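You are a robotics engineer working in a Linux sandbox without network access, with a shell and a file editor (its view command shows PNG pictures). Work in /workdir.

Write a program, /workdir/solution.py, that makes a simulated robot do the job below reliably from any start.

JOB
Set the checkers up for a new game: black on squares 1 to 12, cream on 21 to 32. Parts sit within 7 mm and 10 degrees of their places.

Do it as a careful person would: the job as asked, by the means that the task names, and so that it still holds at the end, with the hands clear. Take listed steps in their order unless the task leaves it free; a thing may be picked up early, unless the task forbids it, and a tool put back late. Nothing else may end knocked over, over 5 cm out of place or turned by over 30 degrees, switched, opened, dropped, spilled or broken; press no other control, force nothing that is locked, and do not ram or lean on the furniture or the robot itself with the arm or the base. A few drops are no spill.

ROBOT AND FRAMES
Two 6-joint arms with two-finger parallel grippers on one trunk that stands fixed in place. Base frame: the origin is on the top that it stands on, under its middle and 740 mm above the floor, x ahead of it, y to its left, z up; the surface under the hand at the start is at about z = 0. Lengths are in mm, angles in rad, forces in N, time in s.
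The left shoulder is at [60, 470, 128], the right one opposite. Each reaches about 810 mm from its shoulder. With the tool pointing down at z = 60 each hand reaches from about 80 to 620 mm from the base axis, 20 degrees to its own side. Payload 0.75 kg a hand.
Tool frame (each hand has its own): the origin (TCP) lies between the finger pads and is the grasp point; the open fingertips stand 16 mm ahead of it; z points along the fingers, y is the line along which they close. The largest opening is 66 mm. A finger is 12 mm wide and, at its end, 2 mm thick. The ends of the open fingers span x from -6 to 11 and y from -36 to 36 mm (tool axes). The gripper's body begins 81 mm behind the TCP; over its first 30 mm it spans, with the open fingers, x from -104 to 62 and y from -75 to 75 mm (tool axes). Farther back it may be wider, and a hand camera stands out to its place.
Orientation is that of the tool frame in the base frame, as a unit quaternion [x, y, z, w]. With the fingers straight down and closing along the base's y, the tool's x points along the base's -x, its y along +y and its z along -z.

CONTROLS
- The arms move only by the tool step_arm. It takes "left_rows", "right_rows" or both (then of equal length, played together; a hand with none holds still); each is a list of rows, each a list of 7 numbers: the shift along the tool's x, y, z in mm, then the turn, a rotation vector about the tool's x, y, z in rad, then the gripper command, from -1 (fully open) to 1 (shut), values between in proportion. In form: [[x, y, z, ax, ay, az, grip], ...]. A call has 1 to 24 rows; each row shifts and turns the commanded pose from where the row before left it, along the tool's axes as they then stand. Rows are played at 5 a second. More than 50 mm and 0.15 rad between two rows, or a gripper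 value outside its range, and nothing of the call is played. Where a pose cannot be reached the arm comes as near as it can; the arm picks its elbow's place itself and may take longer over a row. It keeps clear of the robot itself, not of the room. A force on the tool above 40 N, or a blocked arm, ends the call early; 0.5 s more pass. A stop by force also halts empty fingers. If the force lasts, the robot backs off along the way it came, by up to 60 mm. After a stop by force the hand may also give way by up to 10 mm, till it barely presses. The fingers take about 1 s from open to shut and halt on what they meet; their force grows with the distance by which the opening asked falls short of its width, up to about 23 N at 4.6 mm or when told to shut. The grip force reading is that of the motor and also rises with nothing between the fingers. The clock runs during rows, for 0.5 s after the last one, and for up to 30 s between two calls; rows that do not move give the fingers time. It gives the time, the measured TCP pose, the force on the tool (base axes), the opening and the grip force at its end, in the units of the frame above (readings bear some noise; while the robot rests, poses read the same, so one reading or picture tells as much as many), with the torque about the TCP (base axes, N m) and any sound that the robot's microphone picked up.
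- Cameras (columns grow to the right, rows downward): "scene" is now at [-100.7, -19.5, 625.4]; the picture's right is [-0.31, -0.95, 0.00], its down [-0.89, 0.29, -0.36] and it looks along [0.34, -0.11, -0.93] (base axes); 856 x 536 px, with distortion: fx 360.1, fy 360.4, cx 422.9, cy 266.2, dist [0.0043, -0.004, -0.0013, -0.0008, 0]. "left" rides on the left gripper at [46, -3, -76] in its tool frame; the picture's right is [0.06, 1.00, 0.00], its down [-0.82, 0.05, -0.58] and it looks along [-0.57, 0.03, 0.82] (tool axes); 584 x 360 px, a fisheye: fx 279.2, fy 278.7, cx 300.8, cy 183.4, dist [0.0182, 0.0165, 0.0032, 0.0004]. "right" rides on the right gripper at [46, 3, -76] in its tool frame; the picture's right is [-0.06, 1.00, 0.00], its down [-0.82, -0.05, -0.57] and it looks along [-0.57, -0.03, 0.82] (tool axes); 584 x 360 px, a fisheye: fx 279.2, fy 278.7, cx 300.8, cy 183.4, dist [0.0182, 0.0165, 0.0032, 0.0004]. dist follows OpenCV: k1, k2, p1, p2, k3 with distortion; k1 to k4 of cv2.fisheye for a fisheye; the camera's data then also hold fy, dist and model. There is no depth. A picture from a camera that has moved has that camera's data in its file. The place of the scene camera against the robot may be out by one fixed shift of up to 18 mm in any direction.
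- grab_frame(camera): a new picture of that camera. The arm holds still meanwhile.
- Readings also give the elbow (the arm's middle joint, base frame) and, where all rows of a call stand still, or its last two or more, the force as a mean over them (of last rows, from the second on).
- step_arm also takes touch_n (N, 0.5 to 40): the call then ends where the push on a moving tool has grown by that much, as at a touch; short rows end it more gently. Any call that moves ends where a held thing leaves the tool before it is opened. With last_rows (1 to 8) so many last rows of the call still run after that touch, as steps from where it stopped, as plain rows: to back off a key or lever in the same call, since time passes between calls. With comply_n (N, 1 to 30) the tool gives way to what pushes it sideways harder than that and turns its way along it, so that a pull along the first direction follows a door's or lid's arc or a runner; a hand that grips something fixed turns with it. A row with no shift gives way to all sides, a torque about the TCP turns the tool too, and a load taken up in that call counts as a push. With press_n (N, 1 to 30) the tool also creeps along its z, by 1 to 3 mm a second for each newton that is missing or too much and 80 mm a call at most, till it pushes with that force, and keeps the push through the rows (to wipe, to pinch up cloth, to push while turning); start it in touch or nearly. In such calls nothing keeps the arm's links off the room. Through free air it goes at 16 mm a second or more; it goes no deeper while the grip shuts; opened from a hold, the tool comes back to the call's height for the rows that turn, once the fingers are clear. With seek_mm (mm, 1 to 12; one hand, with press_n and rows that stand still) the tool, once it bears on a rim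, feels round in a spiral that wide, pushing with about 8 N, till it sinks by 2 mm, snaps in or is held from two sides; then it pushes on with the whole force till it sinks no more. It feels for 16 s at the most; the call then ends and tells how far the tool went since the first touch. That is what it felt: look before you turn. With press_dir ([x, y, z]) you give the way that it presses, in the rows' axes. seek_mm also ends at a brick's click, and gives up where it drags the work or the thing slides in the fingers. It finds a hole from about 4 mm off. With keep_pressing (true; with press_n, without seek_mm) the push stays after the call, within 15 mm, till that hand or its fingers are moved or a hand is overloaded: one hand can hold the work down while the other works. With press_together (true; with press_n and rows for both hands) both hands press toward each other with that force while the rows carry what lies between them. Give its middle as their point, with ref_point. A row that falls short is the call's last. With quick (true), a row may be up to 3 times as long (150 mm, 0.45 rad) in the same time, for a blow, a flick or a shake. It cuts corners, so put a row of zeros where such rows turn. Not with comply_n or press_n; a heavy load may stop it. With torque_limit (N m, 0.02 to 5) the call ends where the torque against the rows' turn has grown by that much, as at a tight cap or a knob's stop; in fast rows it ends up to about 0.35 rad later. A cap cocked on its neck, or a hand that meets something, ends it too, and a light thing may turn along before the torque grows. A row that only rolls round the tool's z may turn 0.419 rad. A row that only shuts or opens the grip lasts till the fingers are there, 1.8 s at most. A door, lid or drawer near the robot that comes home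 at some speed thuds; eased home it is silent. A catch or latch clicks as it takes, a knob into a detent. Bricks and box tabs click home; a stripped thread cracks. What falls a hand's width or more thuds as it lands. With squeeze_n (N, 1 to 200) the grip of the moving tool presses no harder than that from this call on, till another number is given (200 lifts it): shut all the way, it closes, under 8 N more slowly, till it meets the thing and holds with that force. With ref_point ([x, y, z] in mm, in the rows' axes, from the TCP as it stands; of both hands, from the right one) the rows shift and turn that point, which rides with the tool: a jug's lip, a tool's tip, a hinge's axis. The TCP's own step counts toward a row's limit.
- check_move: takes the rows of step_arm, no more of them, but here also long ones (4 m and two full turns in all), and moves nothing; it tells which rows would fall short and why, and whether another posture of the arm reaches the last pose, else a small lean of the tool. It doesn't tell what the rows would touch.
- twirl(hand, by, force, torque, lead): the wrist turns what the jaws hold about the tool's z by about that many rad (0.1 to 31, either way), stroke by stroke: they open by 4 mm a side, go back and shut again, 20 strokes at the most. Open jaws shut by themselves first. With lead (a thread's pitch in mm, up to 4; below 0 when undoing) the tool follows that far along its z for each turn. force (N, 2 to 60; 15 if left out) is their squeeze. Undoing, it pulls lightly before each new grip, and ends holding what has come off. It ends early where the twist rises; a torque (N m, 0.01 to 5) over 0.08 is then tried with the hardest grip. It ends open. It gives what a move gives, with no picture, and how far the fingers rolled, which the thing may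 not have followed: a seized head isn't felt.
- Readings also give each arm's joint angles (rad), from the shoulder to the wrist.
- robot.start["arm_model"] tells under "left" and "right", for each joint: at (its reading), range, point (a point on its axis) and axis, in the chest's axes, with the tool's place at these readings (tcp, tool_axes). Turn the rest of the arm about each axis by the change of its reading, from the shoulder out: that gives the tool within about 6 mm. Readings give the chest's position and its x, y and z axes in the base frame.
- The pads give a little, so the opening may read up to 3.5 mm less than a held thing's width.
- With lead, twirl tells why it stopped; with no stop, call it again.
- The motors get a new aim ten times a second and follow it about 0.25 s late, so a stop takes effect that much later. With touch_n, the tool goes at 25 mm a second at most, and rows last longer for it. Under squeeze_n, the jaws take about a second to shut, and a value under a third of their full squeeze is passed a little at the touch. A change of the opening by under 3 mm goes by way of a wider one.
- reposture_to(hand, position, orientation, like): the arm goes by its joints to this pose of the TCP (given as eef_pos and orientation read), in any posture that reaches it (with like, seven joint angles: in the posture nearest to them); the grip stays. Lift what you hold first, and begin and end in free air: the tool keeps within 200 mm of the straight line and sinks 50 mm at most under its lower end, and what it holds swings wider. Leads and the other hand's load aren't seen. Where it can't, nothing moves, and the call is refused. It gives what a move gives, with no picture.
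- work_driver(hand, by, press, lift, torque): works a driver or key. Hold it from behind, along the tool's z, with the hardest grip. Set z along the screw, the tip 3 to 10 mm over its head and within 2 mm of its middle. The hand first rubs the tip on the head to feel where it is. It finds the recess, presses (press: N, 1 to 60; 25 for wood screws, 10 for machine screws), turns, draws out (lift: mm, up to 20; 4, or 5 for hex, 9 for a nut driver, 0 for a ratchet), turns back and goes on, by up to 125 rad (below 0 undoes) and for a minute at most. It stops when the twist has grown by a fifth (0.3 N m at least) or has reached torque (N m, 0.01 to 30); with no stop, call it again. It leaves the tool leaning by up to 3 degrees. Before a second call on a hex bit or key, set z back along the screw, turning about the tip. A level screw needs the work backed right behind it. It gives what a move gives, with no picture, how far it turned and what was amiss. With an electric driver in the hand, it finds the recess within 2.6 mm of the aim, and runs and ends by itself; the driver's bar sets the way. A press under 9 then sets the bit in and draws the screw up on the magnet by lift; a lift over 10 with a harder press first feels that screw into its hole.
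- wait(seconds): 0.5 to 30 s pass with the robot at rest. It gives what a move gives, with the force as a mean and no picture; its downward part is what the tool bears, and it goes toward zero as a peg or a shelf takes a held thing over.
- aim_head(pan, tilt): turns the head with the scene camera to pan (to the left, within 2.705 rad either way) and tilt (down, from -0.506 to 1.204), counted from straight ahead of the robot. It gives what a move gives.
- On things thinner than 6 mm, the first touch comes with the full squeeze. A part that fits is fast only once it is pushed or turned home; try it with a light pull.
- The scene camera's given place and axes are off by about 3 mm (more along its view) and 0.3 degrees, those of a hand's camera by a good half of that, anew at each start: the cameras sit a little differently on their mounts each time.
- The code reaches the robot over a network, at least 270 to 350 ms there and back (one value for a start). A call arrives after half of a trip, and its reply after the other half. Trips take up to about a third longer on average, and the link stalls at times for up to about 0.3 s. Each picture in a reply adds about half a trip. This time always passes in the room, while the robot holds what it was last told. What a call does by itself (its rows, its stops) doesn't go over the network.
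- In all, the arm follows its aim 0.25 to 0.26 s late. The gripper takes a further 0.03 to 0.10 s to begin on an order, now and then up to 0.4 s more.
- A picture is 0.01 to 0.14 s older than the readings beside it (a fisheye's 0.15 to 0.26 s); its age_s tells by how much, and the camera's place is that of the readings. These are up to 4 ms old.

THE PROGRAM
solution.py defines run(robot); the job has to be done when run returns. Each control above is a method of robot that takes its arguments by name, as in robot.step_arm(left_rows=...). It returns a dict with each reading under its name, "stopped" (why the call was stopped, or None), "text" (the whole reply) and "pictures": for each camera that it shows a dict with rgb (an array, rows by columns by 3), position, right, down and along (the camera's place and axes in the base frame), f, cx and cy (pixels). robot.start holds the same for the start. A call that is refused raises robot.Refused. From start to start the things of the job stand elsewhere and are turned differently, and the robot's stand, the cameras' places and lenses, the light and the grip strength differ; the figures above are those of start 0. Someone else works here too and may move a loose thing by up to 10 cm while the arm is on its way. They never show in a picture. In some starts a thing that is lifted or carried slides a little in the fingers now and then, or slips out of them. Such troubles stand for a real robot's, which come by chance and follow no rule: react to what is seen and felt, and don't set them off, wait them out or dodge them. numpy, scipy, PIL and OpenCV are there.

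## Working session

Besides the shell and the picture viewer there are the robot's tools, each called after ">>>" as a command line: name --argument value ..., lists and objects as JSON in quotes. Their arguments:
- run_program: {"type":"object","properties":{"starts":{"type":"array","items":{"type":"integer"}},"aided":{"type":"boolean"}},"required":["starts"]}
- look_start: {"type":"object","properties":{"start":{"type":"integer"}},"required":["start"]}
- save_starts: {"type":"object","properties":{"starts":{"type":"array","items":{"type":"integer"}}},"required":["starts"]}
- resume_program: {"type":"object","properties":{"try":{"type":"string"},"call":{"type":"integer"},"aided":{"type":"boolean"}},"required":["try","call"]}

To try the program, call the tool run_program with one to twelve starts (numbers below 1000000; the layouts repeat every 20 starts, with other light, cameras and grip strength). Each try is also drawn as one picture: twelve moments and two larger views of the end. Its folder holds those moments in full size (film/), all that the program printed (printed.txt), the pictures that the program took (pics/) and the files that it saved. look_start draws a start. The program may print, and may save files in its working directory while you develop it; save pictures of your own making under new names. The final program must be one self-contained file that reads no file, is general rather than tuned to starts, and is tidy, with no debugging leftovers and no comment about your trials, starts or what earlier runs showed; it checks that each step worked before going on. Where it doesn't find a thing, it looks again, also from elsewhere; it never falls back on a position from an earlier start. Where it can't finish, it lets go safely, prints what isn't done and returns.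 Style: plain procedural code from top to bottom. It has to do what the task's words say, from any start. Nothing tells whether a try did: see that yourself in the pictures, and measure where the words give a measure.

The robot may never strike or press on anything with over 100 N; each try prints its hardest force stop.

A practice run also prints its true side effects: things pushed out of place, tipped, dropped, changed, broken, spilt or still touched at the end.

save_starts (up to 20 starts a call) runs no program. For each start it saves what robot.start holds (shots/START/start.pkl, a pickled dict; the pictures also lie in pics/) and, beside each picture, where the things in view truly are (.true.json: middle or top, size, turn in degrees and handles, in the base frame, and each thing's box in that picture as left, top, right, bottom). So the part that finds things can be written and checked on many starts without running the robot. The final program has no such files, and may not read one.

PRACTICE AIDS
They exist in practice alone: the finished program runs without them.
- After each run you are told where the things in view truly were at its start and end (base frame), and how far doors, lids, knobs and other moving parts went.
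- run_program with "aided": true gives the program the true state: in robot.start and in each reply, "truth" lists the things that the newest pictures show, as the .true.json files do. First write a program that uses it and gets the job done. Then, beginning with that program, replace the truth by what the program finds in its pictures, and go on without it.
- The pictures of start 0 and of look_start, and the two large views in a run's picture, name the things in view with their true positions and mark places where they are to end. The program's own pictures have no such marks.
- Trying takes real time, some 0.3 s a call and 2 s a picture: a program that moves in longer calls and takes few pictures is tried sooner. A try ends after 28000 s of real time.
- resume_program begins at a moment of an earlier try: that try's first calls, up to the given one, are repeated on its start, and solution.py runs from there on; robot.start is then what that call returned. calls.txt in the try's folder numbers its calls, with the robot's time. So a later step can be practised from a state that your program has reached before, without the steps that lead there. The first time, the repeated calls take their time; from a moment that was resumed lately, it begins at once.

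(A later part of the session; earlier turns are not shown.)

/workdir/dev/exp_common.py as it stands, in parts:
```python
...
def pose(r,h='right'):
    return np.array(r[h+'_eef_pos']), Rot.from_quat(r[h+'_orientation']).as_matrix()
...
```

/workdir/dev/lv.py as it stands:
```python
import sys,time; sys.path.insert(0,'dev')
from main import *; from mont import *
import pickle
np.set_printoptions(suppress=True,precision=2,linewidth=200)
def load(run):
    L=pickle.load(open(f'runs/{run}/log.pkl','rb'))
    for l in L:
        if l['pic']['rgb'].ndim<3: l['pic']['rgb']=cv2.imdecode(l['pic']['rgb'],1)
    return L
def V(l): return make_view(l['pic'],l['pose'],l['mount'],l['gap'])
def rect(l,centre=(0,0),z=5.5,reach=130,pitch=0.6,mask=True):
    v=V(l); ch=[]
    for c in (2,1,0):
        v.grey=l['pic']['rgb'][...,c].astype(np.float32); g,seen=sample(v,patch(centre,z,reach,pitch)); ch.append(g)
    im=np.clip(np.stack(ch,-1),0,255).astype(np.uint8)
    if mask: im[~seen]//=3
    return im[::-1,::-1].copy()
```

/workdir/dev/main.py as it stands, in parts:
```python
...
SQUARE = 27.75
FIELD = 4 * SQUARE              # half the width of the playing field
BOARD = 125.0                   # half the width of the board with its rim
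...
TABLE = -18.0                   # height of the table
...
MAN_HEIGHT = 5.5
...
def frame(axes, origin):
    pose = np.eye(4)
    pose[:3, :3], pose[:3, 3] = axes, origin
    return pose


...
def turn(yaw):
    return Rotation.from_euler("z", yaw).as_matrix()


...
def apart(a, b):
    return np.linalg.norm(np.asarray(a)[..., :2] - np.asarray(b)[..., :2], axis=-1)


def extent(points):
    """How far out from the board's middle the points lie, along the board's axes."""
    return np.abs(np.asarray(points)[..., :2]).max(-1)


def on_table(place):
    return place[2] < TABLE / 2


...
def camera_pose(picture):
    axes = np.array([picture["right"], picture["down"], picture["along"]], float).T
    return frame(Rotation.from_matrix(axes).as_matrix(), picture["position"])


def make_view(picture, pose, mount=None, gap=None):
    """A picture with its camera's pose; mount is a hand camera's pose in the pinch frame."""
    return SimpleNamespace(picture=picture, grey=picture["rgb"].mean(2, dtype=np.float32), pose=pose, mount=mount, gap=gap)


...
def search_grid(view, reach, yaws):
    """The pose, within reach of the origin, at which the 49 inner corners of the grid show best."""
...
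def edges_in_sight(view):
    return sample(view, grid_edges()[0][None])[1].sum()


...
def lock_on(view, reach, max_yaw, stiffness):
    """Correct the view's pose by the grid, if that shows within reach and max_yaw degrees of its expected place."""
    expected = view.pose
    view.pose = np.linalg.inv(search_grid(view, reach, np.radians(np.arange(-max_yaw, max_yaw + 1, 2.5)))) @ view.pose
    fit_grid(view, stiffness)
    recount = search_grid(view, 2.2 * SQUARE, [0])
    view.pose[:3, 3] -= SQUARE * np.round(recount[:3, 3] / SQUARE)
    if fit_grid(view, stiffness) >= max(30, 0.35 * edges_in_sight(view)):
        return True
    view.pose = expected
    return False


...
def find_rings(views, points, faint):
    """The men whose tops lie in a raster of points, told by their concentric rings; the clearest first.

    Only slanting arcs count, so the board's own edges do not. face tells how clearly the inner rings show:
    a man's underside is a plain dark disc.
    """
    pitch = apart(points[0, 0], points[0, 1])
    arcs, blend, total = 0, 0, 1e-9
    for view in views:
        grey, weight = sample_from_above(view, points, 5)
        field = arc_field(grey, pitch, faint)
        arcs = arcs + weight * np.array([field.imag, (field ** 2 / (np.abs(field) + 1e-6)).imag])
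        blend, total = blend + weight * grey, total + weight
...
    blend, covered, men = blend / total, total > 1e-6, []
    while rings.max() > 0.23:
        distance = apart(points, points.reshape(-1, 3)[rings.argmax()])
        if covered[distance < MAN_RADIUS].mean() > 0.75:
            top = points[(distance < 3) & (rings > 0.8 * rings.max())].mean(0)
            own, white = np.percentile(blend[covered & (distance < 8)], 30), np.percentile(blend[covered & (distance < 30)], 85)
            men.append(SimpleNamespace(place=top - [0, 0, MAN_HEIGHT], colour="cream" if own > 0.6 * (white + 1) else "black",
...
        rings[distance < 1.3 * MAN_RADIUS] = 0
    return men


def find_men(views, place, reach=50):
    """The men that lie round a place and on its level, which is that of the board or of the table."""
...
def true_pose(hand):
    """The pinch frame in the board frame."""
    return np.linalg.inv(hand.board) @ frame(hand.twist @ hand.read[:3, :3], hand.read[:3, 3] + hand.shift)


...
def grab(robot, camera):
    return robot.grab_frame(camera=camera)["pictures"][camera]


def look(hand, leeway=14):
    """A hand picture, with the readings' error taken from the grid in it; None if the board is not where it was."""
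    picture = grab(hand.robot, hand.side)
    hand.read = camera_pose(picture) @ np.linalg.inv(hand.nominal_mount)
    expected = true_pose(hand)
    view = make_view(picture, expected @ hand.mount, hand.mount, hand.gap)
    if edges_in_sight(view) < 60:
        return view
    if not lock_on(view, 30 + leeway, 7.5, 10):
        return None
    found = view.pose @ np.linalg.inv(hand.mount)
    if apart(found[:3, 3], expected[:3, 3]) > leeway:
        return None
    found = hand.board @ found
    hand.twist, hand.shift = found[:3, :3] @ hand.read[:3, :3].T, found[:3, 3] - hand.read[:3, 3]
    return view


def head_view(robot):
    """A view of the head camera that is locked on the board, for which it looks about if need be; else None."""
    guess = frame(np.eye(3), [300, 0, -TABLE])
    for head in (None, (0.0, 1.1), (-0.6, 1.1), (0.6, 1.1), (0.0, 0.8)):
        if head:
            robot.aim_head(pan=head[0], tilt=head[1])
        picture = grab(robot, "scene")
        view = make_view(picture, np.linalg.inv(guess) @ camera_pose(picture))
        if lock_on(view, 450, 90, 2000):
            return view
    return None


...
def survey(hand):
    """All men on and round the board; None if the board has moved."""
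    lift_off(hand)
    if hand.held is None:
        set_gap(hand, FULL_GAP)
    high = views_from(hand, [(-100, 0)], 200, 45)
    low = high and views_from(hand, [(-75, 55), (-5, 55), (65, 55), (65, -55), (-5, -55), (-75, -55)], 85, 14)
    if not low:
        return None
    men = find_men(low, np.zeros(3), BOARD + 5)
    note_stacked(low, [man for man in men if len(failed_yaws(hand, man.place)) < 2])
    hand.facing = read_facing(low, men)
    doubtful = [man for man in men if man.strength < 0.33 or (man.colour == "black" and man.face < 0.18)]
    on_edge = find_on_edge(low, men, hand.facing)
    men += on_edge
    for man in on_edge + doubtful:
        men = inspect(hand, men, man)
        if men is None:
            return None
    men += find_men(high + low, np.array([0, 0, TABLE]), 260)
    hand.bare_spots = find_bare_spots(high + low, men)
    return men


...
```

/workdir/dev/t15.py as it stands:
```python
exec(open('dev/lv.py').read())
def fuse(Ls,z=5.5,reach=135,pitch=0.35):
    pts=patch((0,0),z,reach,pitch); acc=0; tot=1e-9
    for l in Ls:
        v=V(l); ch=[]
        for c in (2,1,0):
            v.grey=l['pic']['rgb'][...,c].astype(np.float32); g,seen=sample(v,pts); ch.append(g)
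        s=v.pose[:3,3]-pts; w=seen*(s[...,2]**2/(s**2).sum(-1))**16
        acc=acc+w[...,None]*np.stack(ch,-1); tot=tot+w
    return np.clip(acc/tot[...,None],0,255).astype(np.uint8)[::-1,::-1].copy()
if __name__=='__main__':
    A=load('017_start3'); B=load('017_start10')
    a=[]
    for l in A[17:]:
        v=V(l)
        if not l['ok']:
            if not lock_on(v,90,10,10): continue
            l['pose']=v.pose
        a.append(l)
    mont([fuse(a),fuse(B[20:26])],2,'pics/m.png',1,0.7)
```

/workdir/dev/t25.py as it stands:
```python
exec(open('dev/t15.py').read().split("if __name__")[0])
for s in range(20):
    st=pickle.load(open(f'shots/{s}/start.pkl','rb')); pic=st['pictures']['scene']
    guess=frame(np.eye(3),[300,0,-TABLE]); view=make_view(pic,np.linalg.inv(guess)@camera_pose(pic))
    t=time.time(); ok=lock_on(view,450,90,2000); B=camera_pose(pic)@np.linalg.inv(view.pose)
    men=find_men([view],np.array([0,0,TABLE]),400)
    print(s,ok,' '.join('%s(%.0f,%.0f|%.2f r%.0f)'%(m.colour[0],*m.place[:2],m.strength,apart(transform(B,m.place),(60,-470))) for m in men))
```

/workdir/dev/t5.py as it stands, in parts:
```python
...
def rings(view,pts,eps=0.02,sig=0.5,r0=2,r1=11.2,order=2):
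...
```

View /workdir/pics/m.png

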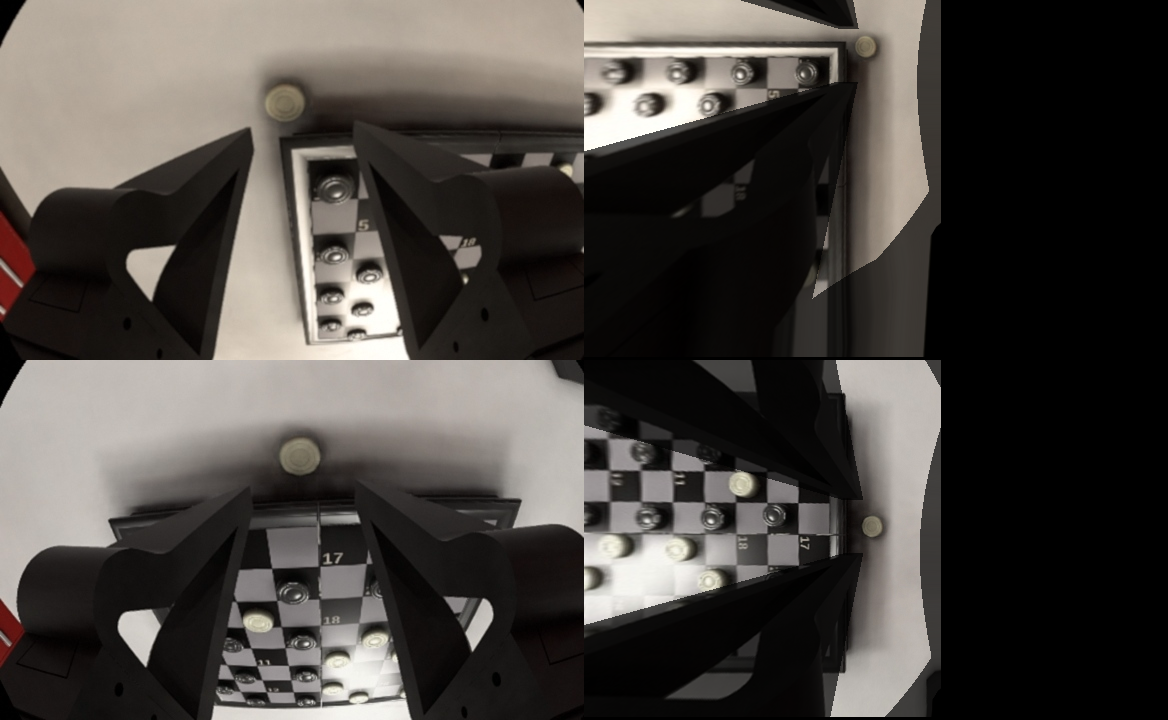

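```bash
cd /workdir && python - <<'E'
s=open('dev/main.py').read()
def rep(a,b):
    global s
    assert s.count(a)==1,(s.count(a),a)
    s=s.replace(a,b)
rep('''            own, white = np.percentile(blend[covered & (distance < 8)], 30), np.percentile(blend[covered & (distance < 30)], 85)
            men.append(SimpleNamespace(place=top - [0, 0, MAN_HEIGHT], colour="cream" if own > 0.6 * (white + 1) else "black",
                                       strength=rings.max(), face=face[distance < 1.5].max()))
'''.replace("face[distance < 1.5].max()","face[distance < 1].mean()"),'''            shade = np.percentile(blend[covered & (distance < 8)], 30) / np.percentile(blend[covered & (distance < 30)] + 1, 85)
            men.append(SimpleNamespace(place=top - [0, 0, MAN_HEIGHT], colour="cream" if shade > (0.38 if on_table(top) else 0.6) else "black",
                                       strength=rings.max(), face=face[distance < 1].mean(), shade=shade))
''')
open('dev/main.py','w').write(s)
E
cat > dev/t27.py <<'E'
exec(open('dev/t15.py').read().split("if __name__")[0])
import glob
for d in sorted(glob.glob('runs/021*'))+sorted(glob.glob('runs/019*')):
    L=load(d[5:]); tb=[]; bd=[]
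    for l in L[::1 if '021' in d else 3]:
        P=(l['pose']@np.linalg.inv(l['mount']))[:3,3]
        if P[2]>50 or not l['ok']: continue
        if extent(P)>BOARD: tb+=[m.shade for m in find_men([V(l)],np.append(P[:2],TABLE)) if m.strength>0.35 and apart(m.place,P)<15 and l['gap']>30]
        else: bd+=[m.shade for m in find_men([V(l)],np.append(P[:2],0)) if m.strength>0.35]
    bd=np.array(bd); print(d[5:],'table',np.sort(tb),'board black max %.2f cream min %.2f'%(bd[bd<0.6].max(),bd[bd>0.6].min()))
E
python dev/t27.py
```

```text
Traceback (most recent call last):
  File "/workdir/dev/t27.py", line 10, in <module>
    bd=np.array(bd); print(d[5:],'table',np.sort(tb),'board black max %.2f cream min %.2f'%(bd[bd<0.6].max(),bd[bd>0.6].min()))
                                                                                                             ~~~~~~~~~~~~~~^^
ValueError: zero-size array to reduction operation minimum which has no identity
```

```bash
cd /workdir && sed -i 's/bd=np.array(bd)/bd=np.array(bd+[0,9])/' dev/t27.py && python dev/t27.py
```

```text
021_start0 table [0.11 0.12 0.14 0.14 0.15 0.17 0.17 0.59 0.94 0.98] board black max 0.34 cream min 9.00
021_start11 table [0.11 0.12 0.13 0.14 0.15 0.16 0.17 0.65 0.75 0.87 0.91 0.96 0.99] board black max 0.26 cream min 1.07
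021_start14 table [0.1  0.13 0.13 0.15 0.15 0.15 0.17 0.58 0.61 0.67 0.67 0.75 0.83 0.89 0.97 0.98 0.98] board black max 0.32 cream min 0.95
021_start5 table [0.15 0.17 0.19 0.63 0.67 0.81 0.9  0.97 0.98 0.99] board black max 0.27 cream min 0.95
021_start8 table [0.12 0.13 0.13 0.15 0.15 0.16 0.17 0.57 0.68 0.84 0.89 0.92 0.96] board black max 0.24 cream min 0.94
019_start10 table [0.66] board black max 0.47 cream min 0.89
019_start11 table [0.97] board black max 0.31 cream min 1.00
019_start3 table [0.14 0.74] board black max 0.31 cream min 1.01
019_start5 table [0.21 0.85] board black max 0.26 cream min 0.91
```

```bash
cd /workdir && python - <<'E'
s=open('dev/main.py').read()
def rep(a,b):
    global s
    assert s.count(a)==1,(s.count(a),a)
    s=s.replace(a,b)
def section(start,end,new):
    global s
    i=s.index(start); j=s.index(end) if end else len(s)
    s=s[:i]+new+s[j:]
rep('''            men.append(SimpleNamespace(place=top - [0, 0, MAN_HEIGHT], colour="cream" if shade > (0.38 if on_table(top) else 0.6) else "black",
                                       strength=rings.max(), face=face[distance < 1].mean(), shade=shade))
''','''            colour = "cream" if shade > (0.4 if on_table(top) else 0.65) else "black"
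            men.append(SimpleNamespace(place=top - [0, 0, MAN_HEIGHT], colour=colour, strength=rings.max(), face=face[distance < 1].mean()))
''')
rep('''    recount = search_grid(view, 2.2 * SQUARE, [0])
    view.pose[:3, 3] -= SQUARE * np.round(recount[:3, 3] / SQUARE)
''','''    if reach > SQUARE:
        recount = search_grid(view, 2.2 * SQUARE, [0])
        view.pose[:3, 3] -= SQUARE * np.round(recount[:3, 3] / SQUARE)
''')
section('def look(hand','def head_view(','''def look(hand, leeway=18):
    """A hand picture, with the readings' error taken from the grid in it; None if the board is not where it was.

    Beside the board, where little of the grid may show, the readings stand in for it.
    """
    picture = grab(hand.robot, hand.side)
    hand.read = camera_pose(picture) @ np.linalg.inv(hand.nominal_mount)
    expected = true_pose(hand)
    view = make_view(picture, expected @ hand.mount, hand.mount, hand.gap)
    if edges_in_sight(view) >= 60:
        if lock_on(view, leeway, 7.5, 10):
            found = hand.board @ view.pose @ np.linalg.inv(hand.mount)
            shift = found[:3, 3] - hand.read[:3, 3]
            if np.linalg.norm(shift - hand.shift) < 1.2 * leeway:
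                hand.twist, hand.shift = found[:3, :3] @ hand.read[:3, :3].T, shift
                return view
        if extent(expected[:3, 3]) < FIELD + 5:
            return None
    return make_view(picture, expected @ hand.mount, hand.mount, hand.gap)


''')
rep("[(-100, 0)], 200, 45)","[(-100, 0)], 200, 60)")
rep("(-75, -55)], 85, 14)","(-75, -55)], 85, 18)")
open('dev/main.py','w').write(s)
E
cat > dev/t28.py <<'E'
exec(open('dev/t15.py').read().split("if __name__")[0])
import glob
rng=np.random.default_rng(0); bad=0; n=0; t=time.time()
for d in sorted(glob.glob('runs/021*'))+sorted(glob.glob('runs/019*')):
    L=load(d[5:])
    for i,l in list(enumerate(L))[::4]:
        v=V(l); P=(l['pose']@np.linalg.inv(l['mount']))[:3,3]
        if not l['ok'] or edges_in_sight(v)<60 or P[2]>100: continue
        a=rng.uniform(0,6.3); E=frame(turn(np.radians(rng.uniform(-3,3))),[0,0,0]); E[:3,3]=P-E[:3,:3]@P+rng.uniform(0,15)*np.array([np.cos(a),np.sin(a),0])+[0,0,rng.uniform(-4,4)]
        v.pose=E@v.pose; ok=lock_on(v,18,7.5,10); err=((v.pose-l['pose'])@np.linalg.inv(l['mount']))[:3,3]; n+=1
        if not ok or np.abs(err).max()>1: bad+=1; print(d[5:],i,ok,P,err,edges_in_sight(v))
print(n,bad,time.time()-t)
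E
python dev/t28.py; python dev/t25.py | sed 's/ [bc]([-0-9,]*|0\.\(2[0-9]\|3[0-2]\) r[0-9]*)//g' | cut -c1-130
```

```text
021_start14 28 True [ 41.51 170.77  29.76] [ 27.77 -27.79   0.07] 98
152 1 31.979187488555908
0 True c(-84,189|0.59 r516) b(-5,264|0.59 r609) b(388,231|0.39 r805)
1 True c(6,-180|0.59 r235) c(-128,288|0.51 r592) b(224,-40|0.38 r494) c(352,201|0.34 r743)
2 True c(-163,62|0.66 r386) b(-105,322|0.55 r652) c(145,-154|0.46 r425) c(360,118|0.43 r747) c(303,229|0.37 r774) c(301,118|0.35 r
3 True b(-3,224|0.51 r573) c(158,173|0.43 r605) c(164,-164|0.43 r397)
4 True c(-131,151|0.65 r463) b(12,185|0.58 r536) c(21,-146|0.52 r274)
5 True c(7,-145|0.47 r253) b(-179,103|0.44 r401) c(46,247|0.38 r595)
6 True c(-18,218|0.63 r556) b(22,195|0.55 r548) c(149,-104|0.54 r400)
7 True c(99,170|0.63 r512) c(36,-187|0.45 r245) b(-34,287|0.43 r557)
8 True b(-54,384|0.63 r694) c(111,-191|0.50 r331) c(-188,111|0.49 r406)
9 True c(-123,264|0.56 r565) b(-143,108|0.56 r407) c(90,-155|0.44 r318)
10 True b(91,166|0.55 r536) c(95,-187|0.47 r303) c(164,265|0.37 r658) b(-218,196|0.33 r487)
11 True c(-231,75|0.66 r378) c(91,-194|0.46 r300) b(71,218|0.34 r581)
12 True c(38,224|0.43 r538) b(161,142|0.42 r539)
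13 True c(-35,267|0.66 r587) c(93,-163|0.64 r323) b(-147,95|0.47 r395)
14 True c(159,172|0.53 r593) b(-20,308|0.42 r640)
15 True c(47,-163|0.67 r268) c(99,172|0.65 r549) b(162,-56|0.44 r423)
16 True c(-156,86|0.62 r405) b(-19,225|0.48 r588) c(-374,142|0.36 r442)
17 True c(17,273|0.57 r607) b(55,181|0.47 r539) c(33,-195|0.40 r246)
18 True b(-148,213|0.54 r509) c(-189,288|0.52 r583) c(81,-168|0.45 r297)
19 True c(-83,224|0.56 r541) b(108,206|0.52 r597) c(-275,139|0.33 r448)
```

```bash
cd /workdir; ls; ls dev; wc -l dev/main.py dev/debug.py; ls runs | tail -20; df -h . | tail -1
```

```text
dev
pics
runs
shots
solution.py
start0
a_geom.py
b_men.py
data_0.pkl
data_10.pkl
data_14.pkl
data_16.pkl
data_18.pkl
data_3.pkl
data_5.pkl
data_8.pkl
debug.py
exp2.py
exp3.py
exp4.py
exp5.py
exp6.py
exp7.py
exp_base.py
exp_common.py
fails.py
lv.py
main.py
main_v1.py
mont.py
odd.pkl
push.py
relock.py
scramble.py
show.py
story.py
sum.py
t1.py
t10.py
t11.py
t12.py
t13.py
t14.py
t15.py
t16.py
t17.py
t18.py
t19.py
t2.py
t20.py
t21.py
t22.py
t23.py
t24.py
t25.py
t26.py
t27.py
t28.py
t3.py
t4.py
t5.py
t6.py
t7.py
t8.py
t9.py
vis0.py
  911 dev/main.py
   78 dev/debug.py
  989 total
015_start20
015_start21
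015_start22
015_start24
015_start26
015_start29
016_start3
017_start10
017_start3
018_start8
019_start10
019_start11
019_start3
019_start5
020_start3
021_start0
021_start11
021_start14
021_start5
021_start8
/dev/vda        252G  2.3G   79G   3% /
```

```bash
cd /workdir; sed -n 1,480p dev/main.py
```

```text
"""Set the checkers up for a new game: black on squares 1 to 12, cream on 21 to 32.

The head camera finds the board. From then on the board's own grid tells, in every hand
picture, where the fingers truly are; the arm's readings only bridge the way between pictures.
The men are moved one at a time, and after anything unexpected the whole board is looked over anew.
A man that does not lie face up is put aside on the table, and a spare takes its place.

Board frame: origin in the middle of the playing surface, x from one player to the other, z up.
Pinch frame: the tool's axes, with the origin midway between the ends of the fingers.
Poses are 4 x 4 matrices, lengths are in mm.
"""
from types import SimpleNamespace

import cv2
import numpy as np
from scipy.optimize import least_squares
from scipy.spatial.transform import Rotation

SQUARE = 27.75
FIELD = 4 * SQUARE              # half the width of the playing field
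BOARD = 125.0                   # half the width of the board with its rim
RIM = 2.0                       # height of the rim
TABLE = -18.0                   # height of the table
MAN_RADIUS = 10.5
MAN_HEIGHT = 5.5
HOMES = {"black": range(1, 13), "cream": range(21, 33)}
MIDDLE = range(13, 21)
AT_HOME = 4.5                   # a man farther than this from its square's middle is set anew

PINCH = np.array([4.0, 0.0, 16.0])      # the pinch point in the tool frame
DOWN = np.diag([-1.0, 1.0, -1.0])       # the tool's axes with the fingers straight down
PAD = 5.0                       # half the width of a finger's end
FULL_GAP = 66.0
WORK_GAP = 38.0
TIP_HEIGHT = 2.8                # the fingers hold a man by its upper half and stay off the board
TRAVEL_HEIGHT = 32.0
ARM_RANGE = 578.0               # how far from its shoulder a hand works with the fingers down
ATTEMPTS = 4                    # a place is given up after so many failures there


# ---------------------------------------------------------------- geometry

def frame(axes, origin):
    pose = np.eye(4)
    pose[:3, :3], pose[:3, 3] = axes, origin
    return pose


def transform(pose, points):
    return np.asarray(points) @ pose[:3, :3].T + pose[:3, 3]


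def turn(yaw):
    return Rotation.from_euler("z", yaw).as_matrix()


def yaw_of(pose):
    return np.arctan2(pose[1, 0], pose[0, 0])


def apart(a, b):
    return np.linalg.norm(np.asarray(a)[..., :2] - np.asarray(b)[..., :2], axis=-1)


def extent(points):
    """How far out from the board's middle the points lie, along the board's axes."""
    return np.abs(np.asarray(points)[..., :2]).max(-1)


def on_table(place):
    return place[2] < TABLE / 2


def square_centre(number, facing):
    """facing is 1 where squares 1 to 4 lie toward +x, else -1."""
    row, k = divmod(number - 1, 4)
    return facing * SQUARE * np.array([3.5 - row, 2 * k + row % 2 - 3.5, 0])


def patch(centre, z, reach, pitch):
    """A level square raster of points; rows run along x, columns along y."""
    n = int(np.ceil(reach / pitch))
    steps = pitch * np.arange(-n, n + 1)
    x, y = np.meshgrid(centre[0] + steps, centre[1] + steps, indexing="ij")
    return np.stack([x, y, np.full_like(x, z)], -1)


# ---------------------------------------------------------------- pictures

def camera_pose(picture):
    axes = np.array([picture["right"], picture["down"], picture["along"]], float).T
    return frame(Rotation.from_matrix(axes).as_matrix(), picture["position"])


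def make_view(picture, pose, mount=None, gap=None):
    """A picture with its camera's pose; mount is a hand camera's pose in the pinch frame."""
    return SimpleNamespace(picture=picture, grey=picture["rgb"].mean(2, dtype=np.float32), pose=pose, mount=mount, gap=gap)


def sample(view, points):
    """The grey values at a raster of points, and which of the points are in plain sight."""
    picture, k = view.picture, view.picture["dist"]
    rays = (points - view.pose[:3, 3]) @ view.pose[:3, :3]
    x, y = (rays[..., i] / np.maximum(rays[..., 2], 1e-3) for i in (0, 1))
    r2 = np.minimum(x * x + y * y, 4.0) + 1e-12
    if picture["model"] == "fisheye":
        t = np.arctan(np.sqrt(r2))
        scale = t * np.polyval([*k[::-1], 1], t * t) / np.sqrt(r2)
        u, v = x * scale, y * scale
    else:
        scale = np.polyval([k[4], k[1], k[0], 1], r2)
        u = x * scale + 2 * k[2] * x * y + k[3] * (r2 + 2 * x * x)
        v = y * scale + 2 * k[3] * x * y + k[2] * (r2 + 2 * y * y)
    u = (picture["f"] * u + picture["cx"]).astype(np.float32)
    v = (picture["fy"] * v + picture["cy"]).astype(np.float32)
    grey = np.maximum(cv2.remap(view.grey, u, v, cv2.INTER_CUBIC, borderMode=cv2.BORDER_REPLICATE), 0)
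    seen = (r2 < 2.6) & (u > 1) & (v > 1) & (u < view.grey.shape[1] - 2) & (v < view.grey.shape[0] - 2)
    if view.mount is not None:
        seen &= ~behind_fingers(view, rays)
    return grey, seen


def behind_fingers(view, rays):
    """Which of a hand camera's rays meet the fingers, or a man that they hold."""
    rays = rays @ view.mount[:3, :3].T
    hit = view.mount[:3, 3] - rays * view.mount[2, 3] / np.maximum(rays[..., 2:], 1e-3)
    ahead, beside = -hit[..., 0], np.abs(hit[..., 1]) - view.gap / 2
    fingers = (ahead > 0.2 * beside - PAD - 3) & (beside > np.maximum(ahead - PAD, 0) * (0.04 + 0.0064 * view.gap) - 1.5)
    return fingers | ((view.gap < 2.4 * MAN_RADIUS) & (apart(hit, (0, 0)) < 1.5 * MAN_RADIUS))


def measure_mount(picture, mount):
    """A hand camera's true pose in the pinch frame, from the outlines of the wide open fingers.

    None unless both stand out against plain, bright ground.
    """
    view, corners = make_view(picture, mount), []
    for side in (1, -1):
        points = patch((0, side * FULL_GAP / 2), 0, 10, 0.1)[:, ::side]
        grey, _ = sample(view, points)
        dark, bright = np.percentile(grey, [10, 75])
        finger = grey < (dark + bright) / 2
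        if bright < 1.6 * dark + 10 or finger[-1].any() or finger[:, 0].any():
            return None
        corner = np.flatnonzero(finger.any(1))[-1]
        edge = points[0, finger[max(corner - 70, 0):corner - 20].argmax(1), 1]
        if edge.std() > 0.3:
            return None
        corners.append([points[corner, 0, 0] - PAD, edge.mean(), 0])
    skew, spacing, _ = np.subtract(*corners)
    if abs(skew) > 1 or abs(spacing - FULL_GAP) > 4:
        return None
    return frame(mount[:3, :3], (mount[:3, 3] - np.mean(corners, 0)) * FULL_GAP / spacing - [0, 0, 0.2])


# ---------------------------------------------------------------- finding the board

def search_grid(view, reach, yaws):
    """The pose, within reach of the origin, at which the 49 inner corners of the grid show best."""
    pitch = SQUARE / 12
    grey, seen = sample(view, patch((0, 0), 0, reach + 1.5 * FIELD, pitch))
    level = np.log(cv2.GaussianBlur(grey, (0, 0), 0.5) + 10)
    middle, n = len(level) // 2, int(reach / pitch)
    distance = apart(patch((0, 0), 0, n, 1), (0, 0)) * pitch
    best, found = -np.inf, None
    for yaw in yaws:
        warp = cv2.getRotationMatrix2D((middle, middle), -np.degrees(yaw), 1)
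        image = cv2.warpAffine(level, warp, level.shape)
        valid = cv2.erode(cv2.warpAffine(seen.astype(np.float32), warp, level.shape), np.ones((5, 5)))[2:-2, 2:-2] > 0.9
        diagonals = (image[:-4, :-4], image[4:, 4:]), (image[:-4, 4:], image[4:, :-4])
        corner = [valid * (np.clip(4 * np.minimum(*light) - 2 * np.maximum(*light) - sum(dark), 0, 1) - 0.4)
                  for light, dark in (diagonals, diagonals[::-1])]
        total = np.zeros(distance.shape, np.float32)
        for i in range(-3, 4):
            for j in range(-3, 4):
                row, col = middle - 2 - n + 12 * i, middle - 2 - n + 12 * j
                total += corner[(i + j) % 2][row:row + 2 * n + 1, col:col + 2 * n + 1]
        total = cv2.GaussianBlur(total, (0, 0), 1.2) - 0.6 * distance / reach
        i, j = np.unravel_index(total.argmax(), total.shape)
        if total[i, j] > best:
            best, found = total[i, j], frame(turn(yaw), turn(yaw) @ [(i - n) * pitch, (j - n) * pitch, 0])
    return found


def grid_edges():
    """Points on the edges between squares, with their normals from dark to light."""
    along = [(j + t) * SQUARE for j in range(-4, 4) for t in (0.15, 0.5, 0.85)]
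    across = np.array([[i * SQUARE, a, 0] for i in range(-3, 4) for a in along])
    points = np.vstack([across, across[:, [1, 0, 2]]])
    normals = np.repeat(np.eye(3)[:2], len(across), 0)
    normals[np.floor((points + normals) / SQUARE).sum(1) % 2 == 1] *= -1
    return points, normals


def edges_in_sight(view):
    return sample(view, grid_edges()[0][None])[1].sum()


def fit_grid(view, stiffness):
    """Adjust the view's pose till the grid lies on the edges in the picture; count the edges that fit.

    stiffness holds the camera's tilt to what was expected.
    """
    points, normals = grid_edges()
    expected = view.pose[2, :3].copy()
    for reach in (8, 5, 3, 1.5):
        pitch = max(reach / 10, 0.25)
        offsets = np.arange(-reach - 1.5, reach + 1.6, pitch)
        profile, seen = sample(view, points[:, None] + offsets[:, None] * normals[:, None])
        slope = cv2.GaussianBlur(np.gradient(profile, axis=1), (0, 0), sigmaX=0.7 / pitch, sigmaY=0.01)
        k = slope[:, 1:-1].argmax(1) + 1
        before, peak, after = (slope[np.arange(len(k)), k + d] for d in (-1, 0, 1))
        offset = offsets[k] + pitch * np.clip((before - after) / np.minimum(before - 2 * peak + after, -1e-6) / 2, -1, 1)
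        use = seen.all(1) & (np.abs(offset) < reach)
        if use.sum() < 12:
            return 0
        use &= peak >= 0.3 * np.percentile(peak[use], 70)
        rays = (points + offset[:, None] * normals - view.pose[:3, 3])[use] @ view.pose[:3, :3]

        def adjusted(x):
            return frame(Rotation.from_rotvec(x[3:] / 200).as_matrix() @ view.pose[:3, :3], view.pose[:3, 3] + x[:3])

        def misfit(x):
            pose = adjusted(x)
            ways = rays @ pose[:3, :3].T
            hits = pose[:3, 3] - ways * pose[2, 3] / ways[:, 2:]
            off = ((hits - points[use]) * normals[use]).sum(1)
            return np.append(off / np.hypot(1, 4 * off / reach), stiffness * (pose[2, :3] - expected))

        fit = least_squares(misfit, np.zeros(6), max_nfev=30)
        view.pose = adjusted(fit.x)
    return (np.abs(fit.fun[:-3]) < 0.3).sum()


def lock_on(view, reach, max_yaw, stiffness):
    """Correct the view's pose by the grid, if that shows within reach and max_yaw degrees of its expected place."""
    expected = view.pose
    view.pose = np.linalg.inv(search_grid(view, reach, np.radians(np.arange(-max_yaw, max_yaw + 1, 2.5)))) @ view.pose
    fit_grid(view, stiffness)
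    if reach > SQUARE:
        recount = search_grid(view, 2.2 * SQUARE, [0])
        view.pose[:3, 3] -= SQUARE * np.round(recount[:3, 3] / SQUARE)
    if fit_grid(view, stiffness) >= max(30, 0.35 * edges_in_sight(view)):
        return True
    view.pose = expected
    return False


def read_facing(views, men):
    """Which way round the board lies: each number is printed in the corner toward square 4."""
    votes = []
    for number in range(1, 33):
        centre = square_centre(number, 1)
        if all(apart(man.place, centre) > 2 * MAN_RADIUS for man in men):
            for view in views:
                corners = [sample(view, patch(centre + side * np.array([8, 8, 0]), 0, 4, 0.5)) for side in (1, -1)]
                if all(seen.all() for _, seen in corners):
                    votes.append(corners[0][0].std() - corners[1][0].std())
    return 1 if np.sign(votes).sum() >= 0 else -1


# ---------------------------------------------------------------- finding the men

def arc_field(grey, pitch, faint):
    """The doubled direction of the edges and ridges in an image; of length 1 where they are not faint."""
    level = cv2.GaussianBlur(np.log(grey + 20), (0, 0), 0.35 / pitch)
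    gx, gy = np.gradient(level, pitch)
    (gxx, gxy), gyy = np.gradient(gx, pitch), np.gradient(gy, pitch, axis=1)
    field = (gx + 1j * gy) ** 2 + 10 * (gxx - gyy + 2j * gxy) * (gxx + gyy)
    return field / (np.abs(field) + faint ** 2)


def sample_from_above(view, points, margin):
    """The grey values at a raster of points, and weights that favour those seen from straight above."""
    grey, seen = sample(view, points)
    sight = view.pose[:3, 3] - points
    steep = sight[..., 2] ** 2 / (sight ** 2).sum(-1)
    return grey, cv2.erode(seen.astype(np.float32), np.ones((margin, margin))) * steep ** 8


def roundness(arcs, pitch, inner, outer):
    """For each point of a raster, how well the arcs between two radii run round it."""
    x, y, _ = patch((0, 0), 0, outer, pitch).transpose(2, 0, 1)
    band = (np.hypot(x, y) > inner) & (np.hypot(x, y) < outer)
    return sum(cv2.filter2D(part, -1, band * np.sin(n * np.arctan2(y, x)) / band.sum(), borderType=cv2.BORDER_CONSTANT)
               for n, part in zip((2, 4), arcs))


def find_rings(views, points, faint):
    """The men whose tops lie in a raster of points, told by their concentric rings; the clearest first.

    Only slanting arcs count, so the board's own edges do not. face tells how clearly the inner rings show:
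    a man's underside is a plain dark disc.
    """
    pitch = apart(points[0, 0], points[0, 1])
    arcs, blend, total = 0, 0, 1e-9
    for view in views:
        grey, weight = sample_from_above(view, points, 5)
        field = arc_field(grey, pitch, faint)
        arcs = arcs + weight * np.array([field.imag, (field ** 2 / (np.abs(field) + 1e-6)).imag])
        blend, total = blend + weight * grey, total + weight
    rings, face = roundness(arcs / total, pitch, 3, MAN_RADIUS + 0.7), roundness(arcs / total, pitch, 2, 5.5)
    blend, covered, men = blend / total, total > 1e-6, []
    while rings.max() > 0.23:
        distance = apart(points, points.reshape(-1, 3)[rings.argmax()])
        if covered[distance < MAN_RADIUS].mean() > 0.75:
            top = points[(distance < 3) & (rings > 0.8 * rings.max())].mean(0)
            shade = np.percentile(blend[covered & (distance < 8)], 30) / np.percentile(blend[covered & (distance < 30)] + 1, 85)
            colour = "cream" if shade > (0.4 if on_table(top) else 0.65) else "black"
            men.append(SimpleNamespace(place=top - [0, 0, MAN_HEIGHT], colour=colour, strength=rings.max(), face=face[distance < 1].mean()))
        rings[distance < 1.3 * MAN_RADIUS] = 0
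    return men


def find_men(views, place, reach=50):
    """The men that lie round a place and on its level, which is that of the board or of the table."""
    if on_table(place):
        men = find_rings(views, patch(place, place[2] + MAN_HEIGHT, reach, 0.8), 0.03)
        return [man for man in men if extent(man.place) > BOARD + MAN_RADIUS / 2]
    men = find_rings(views, patch(place, place[2] + MAN_HEIGHT, reach, 0.6), 0.08)
    return [man for man in men if extent(man.place) < BOARD - 3]


def nearest(men, place, reach):
    man = min(men, key=lambda man: apart(man.place, place), default=None)
    return man if man is not None and apart(man.place, place) < reach else None


def without(men, man):
    return [other for other in men if other is not man]


def is_face_up(man):
    return man.colour == "cream" or man.face > 0.1


def note_stacked(views, men):
    """Raise the places of those men that lie on top of another, as their parallax tells."""
    sightings = [(view.pose[:3, 3], find_men([view], np.zeros(3), BOARD + 5)) for view in views]
    for man in men:
        terms, shown = [], []
        for camera, seen in sightings:
            slope = (man.place - camera)[:2] / (camera[2] - MAN_HEIGHT)
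            found = nearest(seen, man.place, 8)
            if found and np.hypot(*slope) < 1:
                terms += [[1, 0, slope[0]], [0, 1, slope[1]]]
                shown += [*found.place[:2]]
        if len(terms) >= 4:
            x, y, z = np.linalg.lstsq(terms, shown, rcond=None)[0]
            if z > MAN_HEIGHT / 2:
                man.place = np.array([x, y, MAN_HEIGHT])


def find_on_edge(views, men, facing):
    """The men that stand on their edges, told by sharp outlines where the board with the other men has none.

    They, like all that are not face up, have no colour.
    """
    pitch = 0.6
    points = patch((0, 0), 0, BOARD - 3, pitch)
    cell = np.floor(points[..., :2] / SQUARE)
    local = facing * (points[..., :2] - SQUARE * (cell + 0.5))
    number = (cell.sum(-1) % 2 == 1) & (local[..., 0] > -1.5) & (local[..., 1] > 1.5)
    plain = (np.abs(local) < SQUARE / 2 - 2.5) & (np.abs(points[..., :2]) < FIELD) & ~number[..., None]
    edges, total = 0, 1e-9
    for view in views:
        grey, weight = sample_from_above(view, points, 9)
        slopes = np.stack(np.gradient(cv2.GaussianBlur(np.log(grey + 20), (0, 0), 1), pitch), -1)
        edge = np.clip(np.linalg.norm(slopes * plain, axis=-1) / 0.08 - 1, 0, 1)
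        camera = view.pose[:3, 3]
        for man in men:
            top = camera + (man.place - camera) * camera[2] / (camera[2] - man.place[2] - MAN_HEIGHT)
            ends = [[round(end[i] / pitch) + len(points) // 2 for i in (1, 0)] for end in (man.place, top)]
            cv2.line(edge, *ends, 0, round(2 * (MAN_RADIUS + 3) / pitch))
        edges, total = edges + weight * edge, total + weight
    radius = apart(patch((0, 0), 0, 17, pitch), (0, 0))
    area = cv2.filter2D(edges / total, -1, np.select([radius < 12.5, radius < 17], [1, -1]) * pitch ** 2)
    found = []
    while area.max() > 70:
        distance = apart(points, points.reshape(-1, 3)[area.argmax()])
        found.append(SimpleNamespace(place=points[(distance < 8) & (area > 0.9 * area.max())].mean(0), colour=None))
        area[distance < 2 * MAN_RADIUS] = 0
    return found


def find_bare_spots(views, men):
    """Places on the table beside the board where nothing lies."""
    spots = [turn(k * np.pi / 2) @ [BOARD + 45, along, TABLE] for k in range(4) for along in (-100, -50, 0, 50, 100)]

    def is_bare(view, spot):
        grey, seen = sample(view, patch(spot, TABLE, 25, 2))
        dark, bright = np.percentile(grey, [1, 99])
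        return seen.all() and dark > max(0.75 * bright, 0.5 * np.percentile(view.grey, 90))

    return [spot for spot in spots if not nearest(men, spot, 45) and any(is_bare(view, spot) for view in views)]


# ---------------------------------------------------------------- moving a hand

def tool_pose(reply, side):
    """The pinch frame in the base frame, as the motors read it."""
    tool = frame(Rotation.from_quat(reply[side + "_orientation"]).as_matrix(), reply[side + "_eef_pos"])
    return tool @ frame(np.eye(3), PINCH)


def new_hand(robot, side):
    """A hand's state: its commanded (aim) and read poses, and the error (twist, shift) of the readings."""
    read = tool_pose(robot.start, side)
    return SimpleNamespace(
        robot=robot, side=side, aim=read, read=read, twist=np.eye(3), shift=np.zeros(3),
        shoulder=np.add(robot.start["chest position"], robot.start["arm_model"][side]["point"][1]),
        asked_gap=FULL_GAP, gap=FULL_GAP, push=0.0, held=None, grip_height=None, attempt=None, failures=[],
        board=None, facing=None, bare_spots=[], mount=None,
        nominal_mount=np.linalg.inv(read) @ camera_pose(robot.start["pictures"][side]))


def true_pose(hand):
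    """The pinch frame in the board frame."""
    return np.linalg.inv(hand.board) @ frame(hand.twist @ hand.read[:3, :3], hand.read[:3, 3] + hand.shift)


def tip_height(hand):
    corners = [[x, y * (hand.gap / 2 + 1), 0] for x in (-PAD, PAD) for y in (-1, 1)]
    return transform(true_pose(hand), corners)[:, 2].min()


def hand_axes(hand, yaw):
    """In the board frame, the axes of a hand that points down and is turned by yaw from the robot's x."""
    return turn(yaw - yaw_of(hand.board)) @ DOWN


def aim_for(hand, place, yaw):
    pose = hand.board @ frame(hand_axes(hand, yaw), place)
    return frame(hand.twist.T @ pose[:3, :3], pose[:3, 3] - hand.shift)


def rows_to(hand, goal, stride):
    """The rows of a straight way from the hand's aim to the goal; the wrist turns through its middle position."""
    start, goal = (pose @ frame(np.eye(3), -PINCH) for pose in (hand.aim, goal))
    middle = frame(turn((yaw_of(start[:3, :3] @ DOWN) + yaw_of(goal[:3, :3] @ DOWN)) / 2) @ DOWN, (start + goal)[:3, 3] / 2)
    poses = [start, middle, goal] if start[:3, 0] @ goal[:3, 0] < 0 else [start, goal]
    rows = []
    for a, b in zip(poses, poses[1:]):
        spin = Rotation.from_matrix(a[:3, :3].T @ b[:3, :3]).as_rotvec()
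        way = (b - a)[:3, 3] @ a[:3, :3]
        n = int(max(1, np.ceil(np.linalg.norm(way) / stride), np.ceil(np.linalg.norm(spin) / 0.14)))
        rows += [[*(way @ Rotation.from_rotvec(spin * i / n).as_matrix() / n), *(spin / n)] for i in range(n)]
    return rows


def with_grip(hand, rows):
    return [[*map(float, row), 1 - 2 * hand.asked_gap / FULL_GAP] for row in rows]


def in_range(hand, place):
    return apart(aim_for(hand, place, 0.0)[:3, 3], hand.shoulder) < ARM_RANGE


def within_reach(hand, goal):
    rows = with_grip(hand, rows_to(hand, goal, 50))[:24]
    return hand.side + " hand would fall short" not in hand.robot.check_move(**{hand.side + "_rows": rows})


def drive(hand, goal, stride=30, **options):
    """Move the hand's aim to the goal; False if the move was stopped or fell short."""
    rows = with_grip(hand, rows_to(hand, goal, stride) + [np.zeros(6)])
    for i in range(0, len(rows), 24):
        reply = hand.robot.step_arm(**{hand.side + "_rows": rows[i:i + 24]}, **options)
        hand.read, hand.gap = tool_pose(reply, hand.side), reply[hand.side + "_finger_gap"]
        hand.push = reply[hand.side + "_contact_force"][2]
        if reply["stopped"] or hand.side + " hand out of reach" in reply["text"]:
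            hand.aim = hand.read
            return False
    hand.aim = goal
    return True


def nudge(hand, step, stride=5, **options):
    """Shift the hand's aim by a step in the board frame."""
    return drive(hand, frame(hand.aim[:3, :3], hand.aim[:3, 3] + hand.board[:3, :3] @ step), stride, **options)
```

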